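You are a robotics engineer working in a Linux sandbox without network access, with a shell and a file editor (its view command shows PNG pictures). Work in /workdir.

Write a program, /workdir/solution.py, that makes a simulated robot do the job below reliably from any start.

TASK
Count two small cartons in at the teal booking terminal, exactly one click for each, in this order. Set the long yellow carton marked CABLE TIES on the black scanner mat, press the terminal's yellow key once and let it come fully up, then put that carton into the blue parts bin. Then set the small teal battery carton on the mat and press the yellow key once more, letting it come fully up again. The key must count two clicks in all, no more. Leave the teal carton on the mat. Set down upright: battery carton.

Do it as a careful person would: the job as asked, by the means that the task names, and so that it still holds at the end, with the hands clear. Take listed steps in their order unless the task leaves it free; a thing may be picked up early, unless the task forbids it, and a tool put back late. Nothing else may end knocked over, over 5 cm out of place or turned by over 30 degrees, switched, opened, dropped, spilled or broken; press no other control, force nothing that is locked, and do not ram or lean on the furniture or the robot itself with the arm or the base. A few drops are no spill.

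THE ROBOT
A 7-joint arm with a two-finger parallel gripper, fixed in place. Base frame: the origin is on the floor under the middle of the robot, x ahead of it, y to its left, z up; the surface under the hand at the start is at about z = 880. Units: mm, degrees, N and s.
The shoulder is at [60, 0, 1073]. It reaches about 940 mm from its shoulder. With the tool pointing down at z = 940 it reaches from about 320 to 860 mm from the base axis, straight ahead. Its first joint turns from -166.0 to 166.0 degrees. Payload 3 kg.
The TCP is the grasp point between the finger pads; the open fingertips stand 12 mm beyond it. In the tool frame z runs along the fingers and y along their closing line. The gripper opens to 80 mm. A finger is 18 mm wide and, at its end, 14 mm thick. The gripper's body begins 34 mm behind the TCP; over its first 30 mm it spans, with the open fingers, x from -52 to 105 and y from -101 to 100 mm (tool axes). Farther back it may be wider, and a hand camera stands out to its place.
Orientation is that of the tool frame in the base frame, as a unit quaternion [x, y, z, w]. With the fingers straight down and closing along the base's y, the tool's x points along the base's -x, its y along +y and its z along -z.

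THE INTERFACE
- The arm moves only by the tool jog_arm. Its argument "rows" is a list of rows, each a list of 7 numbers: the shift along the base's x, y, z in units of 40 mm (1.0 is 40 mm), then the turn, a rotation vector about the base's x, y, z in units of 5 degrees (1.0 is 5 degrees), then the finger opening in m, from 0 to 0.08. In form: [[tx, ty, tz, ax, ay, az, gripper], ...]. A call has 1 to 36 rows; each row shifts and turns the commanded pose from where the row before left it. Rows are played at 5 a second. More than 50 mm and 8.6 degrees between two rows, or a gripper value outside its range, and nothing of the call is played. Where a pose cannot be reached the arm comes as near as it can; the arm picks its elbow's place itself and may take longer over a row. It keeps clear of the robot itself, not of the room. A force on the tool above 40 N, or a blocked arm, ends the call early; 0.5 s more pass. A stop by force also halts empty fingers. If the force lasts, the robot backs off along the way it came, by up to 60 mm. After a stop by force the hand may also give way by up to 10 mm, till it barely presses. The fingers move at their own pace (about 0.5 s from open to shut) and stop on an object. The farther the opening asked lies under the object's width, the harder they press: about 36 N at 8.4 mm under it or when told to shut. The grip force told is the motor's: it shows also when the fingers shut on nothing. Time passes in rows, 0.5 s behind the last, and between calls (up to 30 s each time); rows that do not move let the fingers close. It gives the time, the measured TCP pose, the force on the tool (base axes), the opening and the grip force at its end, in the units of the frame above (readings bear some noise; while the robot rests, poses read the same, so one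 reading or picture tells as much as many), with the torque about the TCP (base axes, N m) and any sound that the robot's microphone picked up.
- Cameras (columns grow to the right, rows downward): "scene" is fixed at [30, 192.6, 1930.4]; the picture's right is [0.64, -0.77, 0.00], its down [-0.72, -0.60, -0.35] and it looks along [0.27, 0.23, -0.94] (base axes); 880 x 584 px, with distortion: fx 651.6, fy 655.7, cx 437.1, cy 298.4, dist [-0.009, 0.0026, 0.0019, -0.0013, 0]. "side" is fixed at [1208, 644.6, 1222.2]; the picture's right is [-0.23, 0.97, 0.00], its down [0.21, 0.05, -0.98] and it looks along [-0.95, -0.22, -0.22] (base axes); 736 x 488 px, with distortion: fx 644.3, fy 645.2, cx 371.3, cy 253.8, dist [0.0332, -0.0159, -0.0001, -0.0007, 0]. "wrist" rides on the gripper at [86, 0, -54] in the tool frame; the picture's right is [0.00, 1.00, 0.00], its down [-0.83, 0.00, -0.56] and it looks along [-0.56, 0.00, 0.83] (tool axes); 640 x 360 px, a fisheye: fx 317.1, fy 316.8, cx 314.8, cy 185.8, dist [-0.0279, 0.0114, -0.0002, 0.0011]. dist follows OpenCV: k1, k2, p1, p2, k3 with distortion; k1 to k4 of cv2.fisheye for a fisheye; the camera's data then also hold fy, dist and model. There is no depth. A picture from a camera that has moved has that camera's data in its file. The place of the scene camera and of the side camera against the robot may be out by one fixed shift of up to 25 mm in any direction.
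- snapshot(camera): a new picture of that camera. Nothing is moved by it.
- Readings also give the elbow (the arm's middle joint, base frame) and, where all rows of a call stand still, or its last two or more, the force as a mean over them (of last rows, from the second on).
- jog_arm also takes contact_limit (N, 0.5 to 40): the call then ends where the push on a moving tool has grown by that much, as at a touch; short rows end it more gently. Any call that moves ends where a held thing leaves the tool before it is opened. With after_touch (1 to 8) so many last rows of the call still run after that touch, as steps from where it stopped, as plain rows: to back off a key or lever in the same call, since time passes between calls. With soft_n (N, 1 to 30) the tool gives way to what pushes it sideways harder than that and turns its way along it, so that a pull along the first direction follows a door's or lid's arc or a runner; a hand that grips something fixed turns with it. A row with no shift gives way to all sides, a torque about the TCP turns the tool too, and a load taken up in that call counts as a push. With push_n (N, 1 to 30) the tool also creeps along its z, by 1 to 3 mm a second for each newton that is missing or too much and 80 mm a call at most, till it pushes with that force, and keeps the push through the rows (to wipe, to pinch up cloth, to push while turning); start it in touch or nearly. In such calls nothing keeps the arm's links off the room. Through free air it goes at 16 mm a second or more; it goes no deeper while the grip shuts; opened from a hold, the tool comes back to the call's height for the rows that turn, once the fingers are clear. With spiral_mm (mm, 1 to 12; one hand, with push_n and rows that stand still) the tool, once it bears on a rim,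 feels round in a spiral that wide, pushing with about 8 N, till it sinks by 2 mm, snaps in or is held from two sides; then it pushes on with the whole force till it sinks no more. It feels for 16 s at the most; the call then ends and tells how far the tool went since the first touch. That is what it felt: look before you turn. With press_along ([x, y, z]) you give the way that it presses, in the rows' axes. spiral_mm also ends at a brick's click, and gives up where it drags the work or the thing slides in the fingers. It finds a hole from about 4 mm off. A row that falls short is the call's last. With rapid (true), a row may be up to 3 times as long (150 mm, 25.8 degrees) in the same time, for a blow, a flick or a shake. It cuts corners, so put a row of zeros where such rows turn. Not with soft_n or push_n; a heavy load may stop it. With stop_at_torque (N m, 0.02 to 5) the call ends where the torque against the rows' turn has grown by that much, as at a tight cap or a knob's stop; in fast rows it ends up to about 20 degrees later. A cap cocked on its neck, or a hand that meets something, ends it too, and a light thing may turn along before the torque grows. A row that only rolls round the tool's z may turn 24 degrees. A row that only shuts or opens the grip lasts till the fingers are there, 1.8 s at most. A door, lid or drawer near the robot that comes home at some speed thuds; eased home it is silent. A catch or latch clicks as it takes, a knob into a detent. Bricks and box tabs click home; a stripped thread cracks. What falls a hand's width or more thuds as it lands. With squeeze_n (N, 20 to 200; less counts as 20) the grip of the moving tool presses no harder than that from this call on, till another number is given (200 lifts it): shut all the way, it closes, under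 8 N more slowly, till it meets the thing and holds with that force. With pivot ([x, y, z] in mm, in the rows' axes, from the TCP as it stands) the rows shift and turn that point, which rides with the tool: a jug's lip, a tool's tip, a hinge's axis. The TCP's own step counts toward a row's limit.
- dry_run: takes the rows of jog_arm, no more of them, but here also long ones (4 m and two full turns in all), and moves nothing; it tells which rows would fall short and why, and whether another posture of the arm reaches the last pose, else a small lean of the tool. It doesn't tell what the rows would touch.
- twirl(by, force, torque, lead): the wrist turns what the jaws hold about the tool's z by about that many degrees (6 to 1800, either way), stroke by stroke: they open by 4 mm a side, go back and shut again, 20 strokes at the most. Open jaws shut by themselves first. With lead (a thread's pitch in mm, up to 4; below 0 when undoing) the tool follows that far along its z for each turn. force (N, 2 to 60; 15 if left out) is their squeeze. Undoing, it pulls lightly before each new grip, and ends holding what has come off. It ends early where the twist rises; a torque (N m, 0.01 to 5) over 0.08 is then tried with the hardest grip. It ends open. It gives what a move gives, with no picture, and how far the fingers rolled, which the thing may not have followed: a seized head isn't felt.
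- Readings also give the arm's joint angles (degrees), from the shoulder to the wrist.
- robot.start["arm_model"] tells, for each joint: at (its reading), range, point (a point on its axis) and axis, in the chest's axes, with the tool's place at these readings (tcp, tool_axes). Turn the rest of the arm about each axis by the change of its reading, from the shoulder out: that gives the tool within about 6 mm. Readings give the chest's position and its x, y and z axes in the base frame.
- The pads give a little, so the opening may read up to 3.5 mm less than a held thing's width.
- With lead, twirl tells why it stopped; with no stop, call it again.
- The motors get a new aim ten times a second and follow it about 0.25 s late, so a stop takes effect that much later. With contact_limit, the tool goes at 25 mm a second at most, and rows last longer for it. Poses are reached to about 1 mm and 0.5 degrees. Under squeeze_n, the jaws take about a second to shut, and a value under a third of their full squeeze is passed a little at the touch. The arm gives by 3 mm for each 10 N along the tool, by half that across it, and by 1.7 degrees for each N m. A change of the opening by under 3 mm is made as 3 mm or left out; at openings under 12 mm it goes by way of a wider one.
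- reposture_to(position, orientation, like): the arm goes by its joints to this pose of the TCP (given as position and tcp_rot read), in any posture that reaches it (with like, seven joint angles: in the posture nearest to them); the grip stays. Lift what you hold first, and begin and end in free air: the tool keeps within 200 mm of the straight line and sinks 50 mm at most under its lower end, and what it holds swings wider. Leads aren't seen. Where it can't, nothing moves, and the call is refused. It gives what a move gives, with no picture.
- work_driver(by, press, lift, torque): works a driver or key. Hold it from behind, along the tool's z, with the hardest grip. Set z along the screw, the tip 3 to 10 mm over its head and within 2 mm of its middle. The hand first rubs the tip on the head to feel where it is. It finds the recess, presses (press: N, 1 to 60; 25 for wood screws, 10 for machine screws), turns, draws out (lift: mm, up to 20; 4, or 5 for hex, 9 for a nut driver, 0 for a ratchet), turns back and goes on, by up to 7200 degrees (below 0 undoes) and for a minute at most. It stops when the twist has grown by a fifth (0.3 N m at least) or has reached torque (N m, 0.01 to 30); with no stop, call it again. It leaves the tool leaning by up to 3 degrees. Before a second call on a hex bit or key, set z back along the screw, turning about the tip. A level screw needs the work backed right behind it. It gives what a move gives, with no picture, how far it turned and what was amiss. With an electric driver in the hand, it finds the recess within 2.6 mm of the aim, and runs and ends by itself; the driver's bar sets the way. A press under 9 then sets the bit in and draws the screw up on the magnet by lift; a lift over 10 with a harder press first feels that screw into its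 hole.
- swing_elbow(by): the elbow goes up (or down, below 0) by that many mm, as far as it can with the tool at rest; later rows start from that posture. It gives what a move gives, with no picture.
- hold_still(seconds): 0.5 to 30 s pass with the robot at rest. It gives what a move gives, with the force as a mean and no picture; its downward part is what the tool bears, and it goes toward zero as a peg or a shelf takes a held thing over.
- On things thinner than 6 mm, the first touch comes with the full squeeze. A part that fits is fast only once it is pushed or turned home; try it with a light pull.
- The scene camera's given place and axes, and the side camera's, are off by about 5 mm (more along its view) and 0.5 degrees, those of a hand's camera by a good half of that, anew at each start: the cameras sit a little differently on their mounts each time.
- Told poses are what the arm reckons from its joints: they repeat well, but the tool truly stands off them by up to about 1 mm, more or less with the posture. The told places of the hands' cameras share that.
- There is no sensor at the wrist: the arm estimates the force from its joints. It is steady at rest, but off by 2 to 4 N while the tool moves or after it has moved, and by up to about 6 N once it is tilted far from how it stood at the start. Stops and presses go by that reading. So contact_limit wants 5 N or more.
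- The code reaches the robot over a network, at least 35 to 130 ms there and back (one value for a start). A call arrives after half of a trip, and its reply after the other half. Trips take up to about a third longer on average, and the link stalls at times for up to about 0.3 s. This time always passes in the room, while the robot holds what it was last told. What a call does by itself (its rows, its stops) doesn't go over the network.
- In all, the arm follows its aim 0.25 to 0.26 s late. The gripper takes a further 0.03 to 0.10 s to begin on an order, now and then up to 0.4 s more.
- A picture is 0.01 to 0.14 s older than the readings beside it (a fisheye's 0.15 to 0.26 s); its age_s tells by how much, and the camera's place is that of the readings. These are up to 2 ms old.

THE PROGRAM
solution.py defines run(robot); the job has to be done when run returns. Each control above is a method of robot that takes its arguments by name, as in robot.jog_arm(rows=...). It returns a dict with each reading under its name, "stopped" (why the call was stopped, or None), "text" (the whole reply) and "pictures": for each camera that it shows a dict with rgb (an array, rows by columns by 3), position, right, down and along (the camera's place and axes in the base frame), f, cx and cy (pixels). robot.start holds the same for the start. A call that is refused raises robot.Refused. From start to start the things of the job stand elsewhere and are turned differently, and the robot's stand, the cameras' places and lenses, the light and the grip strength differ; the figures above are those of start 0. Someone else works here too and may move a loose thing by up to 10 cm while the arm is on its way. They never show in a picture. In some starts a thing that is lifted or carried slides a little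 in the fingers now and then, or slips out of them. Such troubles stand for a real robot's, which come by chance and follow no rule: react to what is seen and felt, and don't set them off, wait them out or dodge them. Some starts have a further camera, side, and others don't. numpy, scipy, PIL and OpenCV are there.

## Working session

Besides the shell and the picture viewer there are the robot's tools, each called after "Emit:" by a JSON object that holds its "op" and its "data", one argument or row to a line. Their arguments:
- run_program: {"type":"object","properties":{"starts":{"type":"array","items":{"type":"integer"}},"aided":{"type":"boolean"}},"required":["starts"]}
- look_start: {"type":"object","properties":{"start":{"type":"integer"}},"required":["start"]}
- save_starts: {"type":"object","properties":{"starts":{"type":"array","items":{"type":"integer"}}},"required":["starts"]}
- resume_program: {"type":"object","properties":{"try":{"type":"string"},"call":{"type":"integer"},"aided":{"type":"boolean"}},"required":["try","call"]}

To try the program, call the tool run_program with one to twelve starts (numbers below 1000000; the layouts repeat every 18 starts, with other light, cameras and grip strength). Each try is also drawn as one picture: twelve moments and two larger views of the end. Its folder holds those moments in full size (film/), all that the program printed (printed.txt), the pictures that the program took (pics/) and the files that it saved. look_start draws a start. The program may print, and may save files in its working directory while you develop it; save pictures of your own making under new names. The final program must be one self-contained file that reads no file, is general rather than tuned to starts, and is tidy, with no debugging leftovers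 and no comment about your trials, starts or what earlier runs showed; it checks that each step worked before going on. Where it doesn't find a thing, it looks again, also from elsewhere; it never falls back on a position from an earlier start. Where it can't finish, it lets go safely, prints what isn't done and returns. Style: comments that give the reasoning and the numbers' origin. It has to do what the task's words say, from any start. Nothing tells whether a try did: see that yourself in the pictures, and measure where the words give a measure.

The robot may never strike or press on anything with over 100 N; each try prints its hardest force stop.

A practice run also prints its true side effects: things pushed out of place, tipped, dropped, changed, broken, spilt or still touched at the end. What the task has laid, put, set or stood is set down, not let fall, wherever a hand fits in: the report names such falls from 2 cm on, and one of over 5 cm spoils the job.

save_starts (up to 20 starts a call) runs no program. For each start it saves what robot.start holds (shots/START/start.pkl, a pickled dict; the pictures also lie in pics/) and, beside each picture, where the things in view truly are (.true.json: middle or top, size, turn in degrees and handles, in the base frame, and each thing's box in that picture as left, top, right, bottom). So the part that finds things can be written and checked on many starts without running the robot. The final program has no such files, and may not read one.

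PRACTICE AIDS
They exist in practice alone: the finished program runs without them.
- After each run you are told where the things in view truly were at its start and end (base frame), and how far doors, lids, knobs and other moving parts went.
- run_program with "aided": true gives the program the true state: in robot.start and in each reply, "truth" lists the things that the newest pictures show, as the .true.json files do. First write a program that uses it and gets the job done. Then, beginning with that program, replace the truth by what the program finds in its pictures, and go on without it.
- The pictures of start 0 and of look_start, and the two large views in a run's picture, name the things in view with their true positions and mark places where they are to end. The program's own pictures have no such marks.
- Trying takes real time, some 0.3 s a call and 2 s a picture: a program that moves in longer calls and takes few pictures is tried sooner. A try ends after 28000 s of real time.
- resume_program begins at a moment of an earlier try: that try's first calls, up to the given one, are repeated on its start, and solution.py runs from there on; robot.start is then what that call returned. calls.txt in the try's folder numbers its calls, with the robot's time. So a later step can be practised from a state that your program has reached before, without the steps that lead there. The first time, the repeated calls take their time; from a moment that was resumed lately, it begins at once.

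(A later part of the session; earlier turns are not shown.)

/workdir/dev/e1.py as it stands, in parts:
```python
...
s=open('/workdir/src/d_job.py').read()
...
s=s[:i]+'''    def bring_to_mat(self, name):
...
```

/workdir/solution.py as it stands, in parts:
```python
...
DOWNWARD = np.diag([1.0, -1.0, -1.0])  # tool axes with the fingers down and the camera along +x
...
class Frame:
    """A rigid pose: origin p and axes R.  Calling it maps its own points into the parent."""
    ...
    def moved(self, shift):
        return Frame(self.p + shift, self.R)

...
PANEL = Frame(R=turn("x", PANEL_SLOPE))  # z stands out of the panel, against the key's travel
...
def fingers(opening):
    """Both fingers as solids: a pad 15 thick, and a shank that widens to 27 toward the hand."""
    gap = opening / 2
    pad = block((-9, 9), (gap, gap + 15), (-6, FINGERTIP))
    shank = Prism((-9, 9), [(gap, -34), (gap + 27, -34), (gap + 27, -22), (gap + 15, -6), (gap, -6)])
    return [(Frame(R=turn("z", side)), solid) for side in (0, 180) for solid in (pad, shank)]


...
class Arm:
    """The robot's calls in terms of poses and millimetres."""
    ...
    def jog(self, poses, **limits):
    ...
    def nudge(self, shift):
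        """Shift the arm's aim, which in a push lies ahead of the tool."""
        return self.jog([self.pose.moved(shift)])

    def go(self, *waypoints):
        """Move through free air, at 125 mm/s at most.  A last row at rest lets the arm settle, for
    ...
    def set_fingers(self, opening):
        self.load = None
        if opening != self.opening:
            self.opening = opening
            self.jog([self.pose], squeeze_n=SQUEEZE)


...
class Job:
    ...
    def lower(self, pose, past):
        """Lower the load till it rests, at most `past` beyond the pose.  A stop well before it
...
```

```bash
cd /workdir; grep -n "5[6-9]\.[0-9] s\|6[0-7]\.[0-9] s" runs/012_start6/calls.txt; cat src/[a-c]_*.py > solution.py; cat >> solution.py <<'EOF'

def key(o):
    return [t['now'] for t in o.get('truth',[]) if 'key' in t['name']]
def run(robot):
    arm=Arm(robot); arm.opening=0
    out=PANEL.R[:,2]; K=np.array([190,758,942.]); rng=np.random.default_rng(1)
    panel=Frame(K,PANEL.R)
    def pose(swing,lean,roll,tip):
        R=PANEL.R@Rotation.from_euler('ZYX',(swing-90,lean,roll),degrees=True).as_matrix()@DOWNWARD
        return Frame(K-R@np.array(tip),R)
    shown=False
    for label,op,p in (('flat',0,pose(0,0,0,(0,0,12))),('one',0,pose(0,0,0,(0,7,12))),('open30',30,pose(0,0,0,(0,22,12))),
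                    ('lean12',0,pose(0,12,0,(4,0,13))),('lean-15',0,pose(0,-15,0,(-4,0,13))),('swing45',0,pose(45,0,0,(0,0,12))),('roll10',0,pose(0,0,10,(0,-6,13)))):
        arm.go(arm.pose.moved(15*out)); arm.set_fingers(op)
        for rep in range(7):
            q=p.moved(PANEL.R@np.append(rng.uniform(-2,2,2),0))
            arm.go(q.moved(12*out),q.moved(3*out)); f0=arm.force@out; log=[]
            for i in range(12):
                r=arm.nudge(-1.5*out); f=arm.force@out-f0
                log.append(f"{key(r)[0]}/{f:.0f}"+('C'*str(r.get('heard')).count('click'))+('!!' if r['stopped'] else ''))
                if r['stopped'] and not shown: shown=True; print(r['text'])
                if f>10 or r['stopped']: break
            r=arm.jog([q.moved(12*out)])
            print(label,' '.join(log),r.get('heard') or '')
        robot.snapshot(camera='wrist')
EOF
```

```text
36:36 56.3 s jog_arm
37:37 56.5 s snapshot
38:38 57.3 s snapshot
39:39 57.5 s dry_run
40:40 58.9 s jog_arm
41:41 59.7 s jog_arm
42:42 60.5 s jog_arm
43:43 61.4 s jog_arm
44:44 62.2 s jog_arm
45:45 63.0 s jog_arm
46:46 63.9 s jog_arm
47:47 64.7 s jog_arm
48:48 65.7 s jog_arm
49:49 67.2 s jog_arm
118:118 156.6 s jog_arm
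119:119 156.8 s snapshot
120:120 159.0 s jog_arm
121:121 159.1 s snapshot
122:122 161.0 s jog_arm
123:123 161.2 s dry_run
124:124 165.4 s jog_arm
```

Emit:
{"op": "resume_program", "data": {
  "try": "012_start6",
  "call": 40,
  "aided": true
}}

```text
start 6: the program ran to its end; ended at 512 s after 511 calls; force stops 3, the hardest at 40 N; side effects: none; picture: runs/013_start6/film.png
truly, at the start (base frame, mm): cable tie box middle [190.0, 417.0, 900.0], turned -168.0 degrees; scanner mat top [420.0, 678.0, 884.0], turned 0.0 degrees; booking terminal scan key middle [190.0, 760.0, 938.0], slid to -0.0 (shut 0.0, open 3.0); parts bin middle [700.0, 640.0, 920.0], turned 180.0 degrees; battery box middle [342.0, 486.0, 907.0], turned -111.0 degrees
truly, at the end (base frame, mm): cable tie box middle [420.0, 626.0, 904.0], turned -90.0 degrees; scanner mat top [420.0, 678.0, 884.0], turned 0.0 degrees; booking terminal scan key middle [190.0, 760.0, 938.0], slid to -0.0 (shut 0.0, open 3.0); parts bin middle [700.0, 640.0, 920.0], turned 180.0 degrees; battery box middle [342.0, 486.0, 907.0], turned -111.0 degrees; booking terminal mode dial middle [90.0, 762.0, 947.0], turned to 0.0 degrees (shut 0.0, open 100.0); booking terminal power switch middle [0.0, 767.0, 955.0], turned to 50.0 degrees (shut 0.0, open 50.0); tagged direct box middle [0.0, 478.0, 905.0], turned 0.0 degrees
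truly, parts that move: booking terminal scan key slides from 0 (shut) to 3 (open) mm: -0 at the start, -0 to 3 on the way, -0 at the end; booking terminal mode dial turns from 0 (shut) to 100 (open) degrees: 0 at the start, 0 to 0 on the way, 0 at the end; booking terminal power switch turns from 0 (shut) to 50 (open) degrees: 50 at the start, 50 to 50 on the way, 50 at the end
one -0.0/0 -0.0/-2 -0.0/-1 1.3/1 2.4/1C 3.0/3 3.0/6 3.0/7 3.0/13 
one -0.0/-1 -0.0/0 -0.0/-0 0.3/1 2.0/1C 3.0/2 3.0/6 3.0/7 3.0/9 3.0/13 
one -0.0/0 -0.0/-1 0.2/0 0.6/-0 2.5/1C 3.0/4 3.0/7 3.0/8 3.0/13 
one -0.0/-1 -0.0/-0 -0.0/1 1.1/2 2.8/3C 3.0/5 3.0/8 3.0/11 
one -0.0/1 -0.0/1 0.3/3 1.0/4 2.2/5C 3.0/6 3.0/10 3.0/12 
open30 -0.0/-1 -0.0/-1 0.3/-0 1.8/1 3.0/3C 3.0/6 3.0/7 3.0/10 
open30 -0.0/-0 -0.0/-1 0.9/0 2.2/2C 3.0/3 3.0/5 3.0/9 3.0/11 
open30 -0.0/1 -0.0/1 0.6/2 1.9/3C 3.0/5 3.0/7 3.0/9 3.0/13 
open30 -0.0/-0 -0.0/0 0.5/2 0.9/2 2.5/3C 2.4/4!! 
open30 -0.0/-0 -0.0/-0 0.2/1 1.7/2 2.5/2C 3.0/4 3.0/7 3.0/9 3.0/14 
open30 -0.0/1 -0.0/0 0.0/0 1.5/2C 2.8/3 3.0/6 3.0/8 3.0/10 3.0/14 
open30 -0.0/0 -0.0/-1 0.4/0 1.7/1 2.8/3C 3.0/6 3.0/8 3.0/11 
lean12 -0.0/-0 -0.0/1 0.3/1 1.9/4C 2.7/4 3.0/6 3.0/10 3.0/11 
lean12 -0.0/-1 -0.0/-1 0.1/-1 1.7/1 2.6/1C 3.0/5 3.0/7 3.0/9 3.0/12 
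lean12 -0.0/-1 -0.0/-1 0.2/2 1.1/2 2.6/2C 3.0/3 3.0/6 3.0/10 
lean12 -0.0/1 -0.0/0 0.4/2 1.5/3C 2.8/3 3.0/6 3.0/9 3.0/11 
lean12 -0.0/0 -0.0/1 0.3/1 1.9/3C 3.0/4 3.0/6 3.0/9 3.0/12 
lean12 -0.0/0 -0.0/-0 0.0/1 1.4/1 2.8/2C 3.0/4 3.0/7 3.0/10 
lean12 -0.0/0 -0.0/0 -0.0/0 1.2/2 2.5/3C 3.0/4 3.0/8 3.0/10 3.0/14 
lean-15 -0.0/0 -0.0/-0 0.6/0 2.0/2C 3.0/3 3.0/6 3.0/10 3.0/13 
lean-15 -0.0/-1 -0.0/0 -0.0/1 0.9/3 1.8/4C 3.0/5 3.0/9 3.0/11 
lean-15 -0.0/0 -0.0/1 0.3/2 2.3/2C 2.8/3 3.0/4 3.0/10 3.0/12 
lean-15 -0.0/0 -0.0/2 -0.0/2 1.5/3 2.8/4C 3.0/6 3.0/8 3.0/12 
lean-15 -0.0/-1 -0.0/-1 0.4/0 1.0/1 2.6/2C 3.0/5 3.0/7 3.0/11 
lean-15 -0.0/-0 -0.0/-1 0.5/-0 2.1/1C 2.6/1 3.0/5 3.0/8 3.0/10 3.0/13 
lean-15 -0.0/0 -0.0/0 0.8/0 1.2/0 3.0/1C 3.0/5 3.0/8 3.0/10 
swing45 -0.0/-0 -0.0/-0 0.3/1 1.3/1 3.0/2C 3.0/5 3.0/7 3.0/10 
swing45 -0.0/0 -0.0/0 0.6/1 1.2/1 2.3/-0C!! 
swing45 -0.0/-0 -0.0/0 0.2/1 1.8/3C 2.7/3 3.0/7 3.0/10 3.0/11 
swing45 -0.0/-0 -0.0/-2 0.5/0 2.3/1C 3.0/1 3.0/3 3.0/7 3.0/9 3.0/12 
swing45 -0.0/-0 -0.0/1 0.2/2 1.8/2C 2.7/3 3.0/6 3.0/9 3.0/11 
swing45 -0.0/-1 -0.0/-0 0.1/0 1.6/2 2.5/3C 3.0/5 3.0/8 3.0/11 
swing45 -0.0/-1 -0.0/-1 -0.0/-2 1.2/-0 2.2/0C 3.0/3 3.0/6 3.0/7 3.0/10 
roll10 -0.0/-1 0.8/2 2.6/2C 3.0/6 3.0/7 3.0/9 3.0/12 
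roll10 -0.0/-0 0.2/0 0.8/1 2.8/1C 3.0/3 3.0/6 3.0/7 3.0/9 3.0/14 
roll10 -0.0/-0 0.0/1 1.3/1 2.6/3C 3.0/5 3.0/7 3.0/8 3.0/11 
roll10 -0.0/0 -0.0/1 1.4/3C 2.2/3 3.0/5 3.0/7 3.0/10 3.0/13 
roll10 -0.0/1 -0.0/2 1.1/3 2.3/3C 3.0/4 3.0/6 3.0/9 3.0/11 
roll10 -0.0/-1 0.1/-0 1.2/1 2.5/2C 3.0/5 3.0/8 3.0/9 3.0/12 
roll10 -0.0/-0 -0.0/-1 0.1/0 1.3/1 3.0/3C 3.0/5 3.0/8 3.0/11
```

```bash
cd /workdir; cat runs/013*/printed.txt | cut -c1-250
```

```text
flat -0.0/2 -0.0/1 0.5/3 1.7/3C 3.0/4 3.0/8 3.0/9 3.0/12 
flat -0.0/0 -0.0/1 0.3/1 1.7/2 3.0/3C 3.0/6 3.0/8 3.0/11 
flat -0.0/1 -0.0/1 -0.0/1 0.9/2 2.5/3C 3.0/5 3.0/8 3.0/9 3.0/14 
flat -0.0/1 -0.0/1 -0.0/2 1.1/4 2.9/4C 3.0/4 3.0/8 3.0/10 
flat -0.0/0 -0.0/0 0.0/2 1.6/2C 2.4/3 3.0/4 3.0/7 3.0/11 
flat -0.0/-1 -0.0/-1 -0.0/-1 0.8/0 2.0/2C 3.0/3 3.0/5 3.0/9 3.0/12 
flat -0.0/0 -0.0/-0 0.5/-0 1.6/2 2.6/2C 3.0/6 3.0/8 3.0/12 
one -0.0/1 -0.0/1 0.1/2 1.6/3C 3.0/4 3.0/7 3.0/9 3.0/14 
t: 139.2
position: [194.7, 754.0, 950.5]
tcp_rot: [-0.695, 0.696, 0.125, 0.125]
wrist_force: [-0.3, 0.2, 0.7]
moment: [0.02, 0.09, 0.16]
opening: 0.0
finger_force: 0.0
joint angles: [79.0, 36.6, 0.6, 89.9, 5.9, 33.5, -14.8]
elbow: [107.9, 250.0, 1276.9]
joints allow a turn about the tool's z of: [150.0, -220.0]
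chest position: [0.1, -0.0, 1073.0]
chest axes: [[1.0, 0.0, 0.0], [0.0, 1.0, 0.0], [0.0, 0.0, 1.0]]
heard: click
stops so far: 1, the hardest at 40 N
stopped in row 1: the force on the tool passed its limit at 40 N (the readings are from after the stop); the commanded pose is now the measured one
one -0.0/-0 -0.0/1 -0.0/1 1.5/1 2.2/1C!! 
one -0.0/0 -0.0/-2 -0.0/-1 1.3/1 2.4/1C 3.0/3 3.0/6 3.0/7 3.0/13 
one -0.0/-1 -0.0/0 -0.0/-0 0.3/1 2.0/1C 3.0/2 3.0/6 3.0/7 3.0/9 3.0/13 
one -0.0/0 -0.0/-1 0.2/0 0.6/-0 2.5/1C 3.0/4 3.0/7 3.0/8 3.0/13 
one -0.0/-1 -0.0/-0 -0.0/1 1.1/2 2.8/3C 3.0/5 3.0/8 3.0/11 
one -0.0/1 -0.0/1 0.3/3 1.0/4 2.2/5C 3.0/6 3.0/10 3.0/12 
open30 -0.0/-1 -0.0/-1 0.3/-0 1.8/1 3.0/3C 3.0/6 3.0/7 3.0/10 
open30 -0.0/-0 -0.0/-1 0.9/0 2.2/2C 3.0/3 3.0/5 3.0/9 3.0/11 
open30 -0.0/1 -0.0/1 0.6/2 1.9/3C 3.0/5 3.0/7 3.0/9 3.0/13 
open30 -0.0/-0 -0.0/0 0.5/2 0.9/2 2.5/3C 2.4/4!! 
open30 -0.0/-0 -0.0/-0 0.2/1 1.7/2 2.5/2C 3.0/4 3.0/7 3.0/9 3.0/14 
open30 -0.0/1 -0.0/0 0.0/0 1.5/2C 2.8/3 3.0/6 3.0/8 3.0/10 3.0/14 
open30 -0.0/0 -0.0/-1 0.4/0 1.7/1 2.8/3C 3.0/6 3.0/8 3.0/11 
lean12 -0.0/-0 -0.0/1 0.3/1 1.9/4C 2.7/4 3.0/6 3.0/10 3.0/11 
lean12 -0.0/-1 -0.0/-1 0.1/-1 1.7/1 2.6/1C 3.0/5 3.0/7 3.0/9 3.0/12 
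lean12 -0.0/-1 -0.0/-1 0.2/2 1.1/2 2.6/2C 3.0/3 3.0/6 3.0/10 
lean12 -0.0/1 -0.0/0 0.4/2 1.5/3C 2.8/3 3.0/6 3.0/9 3.0/11 
lean12 -0.0/0 -0.0/1 0.3/1 1.9/3C 3.0/4 3.0/6 3.0/9 3.0/12 
lean12 -0.0/0 -0.0/-0 0.0/1 1.4/1 2.8/2C 3.0/4 3.0/7 3.0/10 
lean12 -0.0/0 -0.0/0 -0.0/0 1.2/2 2.5/3C 3.0/4 3.0/8 3.0/10 3.0/14 
lean-15 -0.0/0 -0.0/-0 0.6/0 2.0/2C 3.0/3 3.0/6 3.0/10 3.0/13 
lean-15 -0.0/-1 -0.0/0 -0.0/1 0.9/3 1.8/4C 3.0/5 3.0/9 3.0/11 
lean-15 -0.0/0 -0.0/1 0.3/2 2.3/2C 2.8/3 3.0/4 3.0/10 3.0/12 
lean-15 -0.0/0 -0.0/2 -0.0/2 1.5/3 2.8/4C 3.0/6 3.0/8 3.0/12 
lean-15 -0.0/-1 -0.0/-1 0.4/0 1.0/1 2.6/2C 3.0/5 3.0/7 3.0/11 
lean-15 -0.0/-0 -0.0/-1 0.5/-0 2.1/1C 2.6/1 3.0/5 3.0/8 3.0/10 3.0/13 
lean-15 -0.0/0 -0.0/0 0.8/0 1.2/0 3.0/1C 3.0/5 3.0/8 3.0/10 
swing45 -0.0/-0 -0.0/-0 0.3/1 1.3/1 3.0/2C 3.0/5 3.0/7 3.0/10 
swing45 -0.0/0 -0.0/0 0.6/1 1.2/1 2.3/-0C!! 
swing45 -0.0/-0 -0.0/0 0.2/1 1.8/3C 2.7/3 3.0/7 3.0/10 3.0/11 
swing45 -0.0/-0 -0.0/-2 0.5/0 2.3/1C 3.0/1 3.0/3 3.0/7 3.0/9 3.0/12 
swing45 -0.0/-0 -0.0/1 0.2/2 1.8/2C 2.7/3 3.0/6 3.0/9 3.0/11 
swing45 -0.0/-1 -0.0/-0 0.1/0 1.6/2 2.5/3C 3.0/5 3.0/8 3.0/11 
swing45 -0.0/-1 -0.0/-1 -0.0/-2 1.2/-0 2.2/0C 3.0/3 3.0/6 3.0/7 3.0/10 
roll10 -0.0/-1 0.8/2 2.6/2C 3.0/6 3.0/7 3.0/9 3.0/12 
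roll10 -0.0/-0 0.2/0 0.8/1 2.8/1C 3.0/3 3.0/6 3.0/7 3.0/9 3.0/14 
roll10 -0.0/-0 0.0/1 1.3/1 2.6/3C 3.0/5 3.0/7 3.0/8 3.0/11 
roll10 -0.0/0 -0.0/1 1.4/3C 2.2/3 3.0/5 3.0/7 3.0/10 3.0/13 
roll10 -0.0/1 -0.0/2 1.1/3 2.3/3C 3.0/4 3.0/6 3.0/9 3.0/11 
roll10 -0.0/-1 0.1/-0 1.2/1 2.5/2C 3.0/5 3.0/8 3.0/9 3.0/12 
roll10 -0.0/-0 -0.0/-1 0.1/0 1.3/1 3.0/3C 3.0/5 3.0/8 3.0/11 
```

```bash
cd /workdir; cat src/[a-c]_*.py > solution.py; cat >> solution.py <<'EOF'

def key(o):
    return [t['now'] for t in o.get('truth',[]) if 'key' in t['name']]
def run(robot):
    arm=Arm(robot); arm.opening=0
    out=PANEL.R[:,2]; K=np.array([190,758,942.]); rng=np.random.default_rng(2)
    def pose(swing,lean,roll,tip):
        R=PANEL.R@Rotation.from_euler('ZYX',(swing-90,lean,roll),degrees=True).as_matrix()@DOWNWARD
        q=Frame(K-R@np.array(tip),R)
        pts=np.vstack([q(f(s.corners)) for f,s in fingers(0)])
        return q.moved(-out*((pts-K)@out).min())
    for label,p in (('flat',pose(0,0,0,(0,0,12))),('lean12',pose(0,12,0,(4,0,12))),('lean-12',pose(0,-12,0,(-4,0,12))),('lean8roll8',pose(0,8,8,(3,-5,12)))):
        arm.go(arm.pose.moved(15*out)); log=[]
        arm.go(p.moved(12*out),p.moved(3*out))
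        for rep in range(60):
            q=p.moved(PANEL.R@np.append(rng.uniform(-2,2,2),0))
            poses=[q.moved(3*out)]+[q.moved(-d*out) for d in np.arange(-1,5.6,.8)]
            r=arm.jog(poses); s=f"{key(r)[0]}"+'C'*str(r.get('heard')).count('click')+('!!' if r['stopped'] else '')
            r=arm.jog([arm.pose.moved(8*out)])
            log.append(s+'c'*str(r.get('heard')).count('click'))
        print(label,collections.Counter(x.lstrip('-0123456789.') for x in log),' '.join(log))
EOF
```

```text
(no output)
```

Emit:
{"op": "resume_program", "data": {
  "try": "012_start6",
  "call": 40,
  "aided": true
}}

```text
start 6: the program ran to its end; ended at 912 s after 488 calls; force stops 8, the hardest at 40 N; side effects: none; picture: runs/014_start6/film.png
truly, at the start (base frame, mm): cable tie box middle [190.0, 417.0, 900.0], turned -168.0 degrees; scanner mat top [420.0, 678.0, 884.0], turned 0.0 degrees; booking terminal scan key middle [190.0, 760.0, 938.0], slid to -0.0 (shut 0.0, open 3.0); parts bin middle [700.0, 640.0, 920.0], turned 180.0 degrees; battery box middle [342.0, 486.0, 907.0], turned -111.0 degrees
truly, at the end (base frame, mm): cable tie box middle [420.0, 626.0, 904.0], turned -90.0 degrees; scanner mat top [420.0, 678.0, 884.0], turned 0.0 degrees; booking terminal scan key middle [190.0, 760.0, 938.0], slid to -0.0 (shut 0.0, open 3.0); parts bin middle [700.0, 640.0, 920.0], turned 180.0 degrees; battery box middle [342.0, 486.0, 907.0], turned -111.0 degrees; booking terminal mode dial middle [90.0, 762.0, 947.0], turned to 0.0 degrees (shut 0.0, open 100.0); booking terminal power switch middle [0.0, 767.0, 955.0], turned to 50.0 degrees (shut 0.0, open 50.0); tagged direct box middle [0.0, 478.0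, 905.0], turned 0.0 degrees
truly, parts that move: booking terminal scan key slides from 0 (shut) to 3 (open) mm: -0 at the start, -0 to 3 on the way, -0 at the end; booking terminal mode dial turns from 0 (shut) to 100 (open) degrees: 0 at the start, 0 to 0 on the way, 0 at the end; booking terminal power switch turns from 0 (shut) to 50 (open) degrees: 50 at the start, 50 to 50 on the way, 50 at the end
flat Counter({'C': 59, 'C!!': 1}) 3.0C 2.9C 3.0C 2.4C 2.4C 3.0C 2.9C 3.0C 2.6C 3.0C 2.4C 2.9C 3.0C 2.5C 2.3C 3.0C 3.0C 2.5C 2.8C 2.7C 2.7C 3.0C 3.0C 2.9C 2.5C 2.7C 2.6C!! 2.9C 3.0C 3.0C 3.0C 3.0C 3.0C 2.5C 2.5C 3.0C 2.8C 3.0C 2.8C 3.0C 2.5C 3.0C 3.0C 3.0C 2.9C 3.0C 2.3C 2.5C 2.8C 2.9C 2.7C 2.9C 3.0C 2.3C 3.0C 2.7C 3.0C 2.5C 2.7C 2.5C
lean12 Counter({'C': 54, 'C!!': 6}) 3.0C 2.6C 2.8C 3.0C 3.0C 3.0C 3.0C 3.0C 2.8C 2.9C 2.3C!! 2.8C 3.0C 3.0C 2.7C 2.2C!! 3.0C 2.7C 2.2C 2.7C 3.0C 3.0C 3.0C 2.9C 3.0C 2.9C 3.0C 1.9C 2.2C 3.0C 3.0C 3.0C 3.0C 2.8C 2.8C 3.0C 2.8C 2.2C!! 2.4C!! 2.4C 2.4C 3.0C 2.1C!! 3.0C 3.0C 3.0C 3.0C 2.8C 3.0C 3.0C 3.0C 3.0C 3.0C 2.8C 3.0C 3.0C 2.6C 3.0C 2.6C 2.2C!!
lean-12 Counter({'C': 59, 'C!!': 1}) 3.0C 3.0C 3.0C 2.8C 2.9C 2.7C 3.0C 3.0C 2.9C 3.0C 3.0C 3.0C 3.0C 2.8C 3.0C 3.0C 2.7C 3.0C 2.7C 3.0C 2.3C!! 2.3C 3.0C 3.0C 3.0C 3.0C 2.8C 3.0C 3.0C 2.9C 3.0C 3.0C 3.0C 2.6C 3.0C 2.9C 3.0C 3.0C 3.0C 3.0C 3.0C 2.7C 3.0C 2.8C 3.0C 3.0C 3.0C 3.0C 3.0C 2.9C 3.0C 2.7C 3.0C 3.0C 2.5C 2.9C 3.0C 2.9C 3.0C 3.0C
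lean8roll8 Counter({'C': 49, '': 8, 'c': 3}) 2.8C 2.0C 1.9C 2.8C 2.8C 1.3 1.9C 2.4C 1.9C 2.1C 1.9C 1.9C 1.2 2.1C 2.0C 2.2C 2.2C 2.0C 2.0C 2.0C 2.0C 1.8C 2.1C 1.5 2.7C 1.5c 1.8C 2.0C 2.1C 2.1C 1.2 1.9C 2.1C 2.5C 3.0C 1.9C 2.2C 1.9C 2.2C 1.4 1.6 1.5 1.5 2.0C 2.0C 1.8C 1.8C 2.8C 2.2C 2.0C 1.9C 1.8C 1.9C 1.7c 1.7c 2.1C 1.8C 2.2C 1.8C 2.3C
```

```bash
cd /workdir; cat src/[a-c]_*.py > solution.py; cat >> solution.py <<'EOF'

def key(o):
    return [t['now'] for t in o.get('truth',[]) if 'key' in t['name']]
def run(robot):
    arm=Arm(robot); arm.opening=0
    out=PANEL.R[:,2]; K=np.array([190,758,942.]); rng=np.random.default_rng(3)
    panel=Frame(K,PANEL.R)
    def pose(swing,lean,roll,tip):
        R=PANEL.R@Rotation.from_euler('ZYX',(swing-90,lean,roll),degrees=True).as_matrix()@DOWNWARD
        q=Frame(K-R@np.array(tip),R)
        pts=np.vstack([q(f(s.corners)) for f,s in fingers(0)])
        return q.moved(-out*((pts-K)@out).min())
    p=pose(0,0,0,(0,0,12))
    arm.go(p.moved(out*1))
    for i in range(22):
        r=arm.nudge(-.3*out); k=key(r)[0]
        if k>0.7:
            im=robot.snapshot(camera='scene')['pictures']['scene']['rgb']; im2=robot.snapshot(camera='wrist')['pictures']['wrist']['rgb']
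            cv2.imwrite(f'k{i:02d}_{k}_{r.get("heard")}.png',cv2.cvtColor(np.asarray(im2),cv2.COLOR_RGB2BGR))
        print(i,k,r.get('heard'),r['stopped'])
        if k>2.3: break
    def tag(r): return 'C'*str(r.get('heard')).count('click')+('!!' if r['stopped'] else '')
    for label,depths in (('wiggle_mid',list(np.arange(-1,3.1,1))+[2.4,3.2]*14),('wiggle_bottom',[-1,1,3,5,7]+[7.5,8.5]*14),('slow',np.arange(0,6.6,.2)),('fast',[0,3.3,6.6]),('one',[6.6]),('deep',np.arange(-1,9.1,1.2))):
        arm.go(arm.pose.moved(15*out)); log=[]
        arm.go(p.moved(12*out),p.moved(3*out))
        for rep in range(30 if len(depths)>20 else 70):
            q=p.moved(PANEL.R@np.append(rng.uniform(-2,2,2),0))
            r=arm.jog([q.moved(3*out)]+[q.moved(-d*out) for d in depths]); s=f"{key(r)[0]}"+tag(r)
            if r['stopped']: s+=r['stopped'].split(':')[0].split()[-1]
            r=arm.jog([arm.pose.moved(10*out)])
            log.append(s+tag(r).lower())
        print(label,collections.Counter(x.lstrip('-0123456789.') for x in log),' '.join(log))
EOF
```

```text
(no output)
```

Emit:
{"op": "resume_program", "data": {
  "try": "012_start6",
  "call": 40,
  "aided": true
}}

```text
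start 6: the program ran to its end; ended at 1368 s after 647 calls; force stops 43, the hardest at 63 N; side effects: none; picture: runs/015_start6/film.png
truly, at the start (base frame, mm): cable tie box middle [190.0, 417.0, 900.0], turned -168.0 degrees; scanner mat top [420.0, 678.0, 884.0], turned 0.0 degrees; booking terminal scan key middle [190.0, 760.0, 938.0], slid to -0.0 (shut 0.0, open 3.0); parts bin middle [700.0, 640.0, 920.0], turned 180.0 degrees; battery box middle [342.0, 486.0, 907.0], turned -111.0 degrees
truly, at the end (base frame, mm): cable tie box middle [420.0, 626.0, 904.0], turned -90.0 degrees; scanner mat top [420.0, 678.0, 884.0], turned 0.0 degrees; booking terminal scan key middle [190.0, 760.0, 938.0], slid to -0.0 (shut 0.0, open 3.0); parts bin middle [700.0, 640.0, 920.0], turned 180.0 degrees; battery box middle [342.0, 486.0, 907.0], turned -111.0 degrees; booking terminal mode dial middle [90.0, 762.0, 947.0], turned to 0.0 degrees (shut 0.0, open 100.0); booking terminal power switch middle [0.0, 767.0, 955.0], turned to 50.0 degrees (shut 0.0, open 50.0); tagged direct box middle [0.0, 478.0, 905.0], turned 0.0 degrees
truly, parts that move: booking terminal scan key slides from 0 (shut) to 3 (open) mm: -0 at the start, -0 to 3 on the way, -0 at the end; booking terminal mode dial turns from 0 (shut) to 100 (open) degrees: 0 at the start, 0 to 0 on the way, 0 at the end; booking terminal power switch turns from 0 (shut) to 50 (open) degrees: 50 at the start, 50 to 50 on the way, 50 at the end
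0 -0.0 None None
1 -0.0 None None
2 -0.0 None None
3 -0.0 None None
4 0.1 None None
5 0.1 None None
6 0.1 None None
7 0.6 None None
8 0.7 None None
9 0.7 None None
10 1.1 None None
11 1.9 click None
12 1.6 None None
13 1.6 None None
14 1.9 None None
15 2.3 None None
16 2.3 None None
17 2.9 None None
wiggle_mid Counter({'': 18, 'C': 12}) 1.9C 1.4C 1.4 1.5 1.4 1.2 2.0C 0.9 1.6C 1.8C 1.1 1.0 1.6 2.2C 1.5C 1.7C 1.5C 1.5 1.6 1.1 1.9C 1.3 1.6 1.4 1.3 1.8C 1.8C 1.5 1.1 1.4
wiggle_bottom Counter({'C': 28, 'CC!!7': 1, 'C!!7': 1}) 3.0C 3.0C 3.0C 3.0C 3.0C 3.0C 2.8CC!!7 3.0C 3.0C 3.0C 3.0C 3.0C 3.0C 3.0C 3.0C 3.0C 3.0C 3.0C 3.0C 3.0C 3.0C 2.2C!!7 3.0C 3.0C 3.0C 3.0C 3.0C 3.0C 3.0C 3.0C
slow Counter({'C': 25, 'C!!26': 2, 'C!!30': 1, 'C!!27': 1, 'C!!28': 1}) 3.0C 3.0C 3.0C 2.3C!!30 3.0C 3.0C 3.0C 3.0C 3.0C 3.0C 3.0C 3.0C 3.0C 3.0C 3.0C 3.0C 2.6C!!27 3.0C 3.0C 3.0C 3.0C 3.0C 2.2C!!28 3.0C 3.0C 2.5C!!26 3.0C 2.5C!!26 3.0C 3.0C
fast Counter({'C': 56, 'C!!4': 13, 'CC!!4': 1}) 2.3C!!4 3.0C 3.0C 2.2C!!4 3.0C 3.0C 3.0C 3.0C 3.0C 3.0C 2.2C!!4 3.0C 2.3C!!4 3.0C 3.0C 3.0C 3.0C 3.0C 2.5C!!4 3.0C 3.0C 3.0C 3.0C 2.2C!!4 2.3C!!4 3.0C 3.0C 3.0C 3.0C 3.0C 3.0C 3.0C 3.0C 2.2C!!4 2.2C!!4 3.0C 3.0C 3.0C 3.0C 3.0C 3.0C 3.0C 3.0C 2.2C!!4 3.0C 3.0C 3.0C 3.0C 3.0C 3.0C 3.0C 3.0C 3.0C 3.0C 3.0C 3.0C 2.2C!!4 1.9C!!4 3.0C 3.0C 3.0C 3.0C 2.8CC!!4 3.0C 3.0C 3.0C 2.4C!!4 3.0C 3.0C 3.0C
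one Counter({'C': 54, 'CC!!2': 11, 'CCC!!2': 3, 'C!!2': 2}) 3.0C 2.8CC!!2 3.0C 3.0C 3.0C 3.0C 3.0C 2.1CC!!2 3.0C 3.0C 2.2C!!2 3.0C 2.7CCC!!2 3.0C 3.0C 3.0C 3.0C 3.0C 3.0C 2.2CC!!2 3.0C 3.0C 2.9CCC!!2 3.0C 3.0C 3.0C 3.0C 3.0C 3.0C 3.0C 3.0C 3.0C 3.0C 3.0C 3.0C 3.0C 3.0C 3.0C 2.6CC!!2 3.0C 3.0C 2.6CC!!2 3.0C 3.0C 3.0C 3.0C 3.0C 3.0C 2.1CC!!2 2.2CC!!2 3.0C 2.6CCC!!2 3.0C 3.0C 3.0C 2.3CC!!2 3.0C 3.0C 3.0C 2.4CC!!2 2.0C!!2 3.0C 3.0C 2.2CC!!2 3.0C 2.2CC!!2 3.0C 3.0C 3.0C 3.0C
deep Counter({'C': 64, 'C!!10': 3, 'C!!9': 3}) 3.0C 3.0C 3.0C 2.3C!!10 3.0C 3.0C 3.0C 3.0C 3.0C 3.0C 3.0C 3.0C 3.0C 3.0C 3.0C 3.0C 3.0C 3.0C 3.0C 3.0C 3.0C 3.0C 3.0C 3.0C 3.0C 3.0C 2.7C!!9 2.1C!!9 3.0C 3.0C 3.0C 3.0C 2.9C!!10 3.0C 3.0C 3.0C 3.0C 2.0C!!9 3.0C 3.0C 3.0C 3.0C 3.0C 3.0C 3.0C 3.0C 3.0C 3.0C 3.0C 3.0C 3.0C 3.0C 3.0C 3.0C 3.0C 3.0C 3.0C 3.0C 3.0C 3.0C 3.0C 3.0C 3.0C 3.0C 3.0C 3.0C 3.0C 3.0C 2.5C!!10 3.0C
```

```bash
cd /workdir; cat runs/015*/printed.txt | cut -c1-330; ls runs/015*/; python3 - <<'EOF'
import glob,cv2,numpy as np
fs=sorted(glob.glob('/workdir/runs/015*/k*.png'));T=[]
for f in fs:
    im=cv2.imread(f);cv2.putText(im,f.split('/')[-1],(5,25),0,.9,(255,0,255),2);T.append(cv2.resize(im,(480,270)))
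while len(T)%3:T.append(T[0]*0)
cv2.imwrite('/workdir/v/a.png',np.vstack([np.hstack(T[i:i+3]) for i in range(0,len(T),3)]))
EOF
```

```text
0 -0.0 None None
1 -0.0 None None
2 -0.0 None None
3 -0.0 None None
4 0.1 None None
5 0.1 None None
6 0.1 None None
7 0.6 None None
8 0.7 None None
9 0.7 None None
10 1.1 None None
11 1.9 click None
12 1.6 None None
13 1.6 None None
14 1.9 None None
15 2.3 None None
16 2.3 None None
17 2.9 None None
wiggle_mid Counter({'': 18, 'C': 12}) 1.9C 1.4C 1.4 1.5 1.4 1.2 2.0C 0.9 1.6C 1.8C 1.1 1.0 1.6 2.2C 1.5C 1.7C 1.5C 1.5 1.6 1.1 1.9C 1.3 1.6 1.4 1.3 1.8C 1.8C 1.5 1.1 1.4
wiggle_bottom Counter({'C': 28, 'CC!!7': 1, 'C!!7': 1}) 3.0C 3.0C 3.0C 3.0C 3.0C 3.0C 2.8CC!!7 3.0C 3.0C 3.0C 3.0C 3.0C 3.0C 3.0C 3.0C 3.0C 3.0C 3.0C 3.0C 3.0C 3.0C 2.2C!!7 3.0C 3.0C 3.0C 3.0C 3.0C 3.0C 3.0C 3.0C
slow Counter({'C': 25, 'C!!26': 2, 'C!!30': 1, 'C!!27': 1, 'C!!28': 1}) 3.0C 3.0C 3.0C 2.3C!!30 3.0C 3.0C 3.0C 3.0C 3.0C 3.0C 3.0C 3.0C 3.0C 3.0C 3.0C 3.0C 2.6C!!27 3.0C 3.0C 3.0C 3.0C 3.0C 2.2C!!28 3.0C 3.0C 2.5C!!26 3.0C 2.5C!!26 3.0C 3.0C
fast Counter({'C': 56, 'C!!4': 13, 'CC!!4': 1}) 2.3C!!4 3.0C 3.0C 2.2C!!4 3.0C 3.0C 3.0C 3.0C 3.0C 3.0C 2.2C!!4 3.0C 2.3C!!4 3.0C 3.0C 3.0C 3.0C 3.0C 2.5C!!4 3.0C 3.0C 3.0C 3.0C 2.2C!!4 2.3C!!4 3.0C 3.0C 3.0C 3.0C 3.0C 3.0C 3.0C 3.0C 2.2C!!4 2.2C!!4 3.0C 3.0C 3.0C 3.0C 3.0C 3.0C 3.0C 3.0C 2.2C!!4 3.0C 3.0C 3.0C 3.0C 3.0C 3.0C 3.
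one Counter({'C': 54, 'CC!!2': 11, 'CCC!!2': 3, 'C!!2': 2}) 3.0C 2.8CC!!2 3.0C 3.0C 3.0C 3.0C 3.0C 2.1CC!!2 3.0C 3.0C 2.2C!!2 3.0C 2.7CCC!!2 3.0C 3.0C 3.0C 3.0C 3.0C 3.0C 2.2CC!!2 3.0C 3.0C 2.9CCC!!2 3.0C 3.0C 3.0C 3.0C 3.0C 3.0C 3.0C 3.0C 3.0C 3.0C 3.0C 3.0C 3.0C 3.0C 3.0C 2.6CC!!2 3.0C 3.0C 2.6CC!!2 3.0C 3.0C 3.0C 3.0C 3.0C 3.
deep Counter({'C': 64, 'C!!10': 3, 'C!!9': 3}) 3.0C 3.0C 3.0C 2.3C!!10 3.0C 3.0C 3.0C 3.0C 3.0C 3.0C 3.0C 3.0C 3.0C 3.0C 3.0C 3.0C 3.0C 3.0C 3.0C 3.0C 3.0C 3.0C 3.0C 3.0C 3.0C 3.0C 2.7C!!9 2.1C!!9 3.0C 3.0C 3.0C 3.0C 2.9C!!10 3.0C 3.0C 3.0C 3.0C 2.0C!!9 3.0C 3.0C 3.0C 3.0C 3.0C 3.0C 3.0C 3.0C 3.0C 3.0C 3.0C 3.0C 3.0C 3.0C 3.0C 3
calls.txt
film
film.png
k10_1.1_None.png
k11_1.9_click.png
k12_1.6_None.png
k13_1.6_None.png
k14_1.9_None.png
k15_2.3_None.png
k16_2.3_None.png
k17_2.9_None.png
pics
printed.txt
solution.py
```

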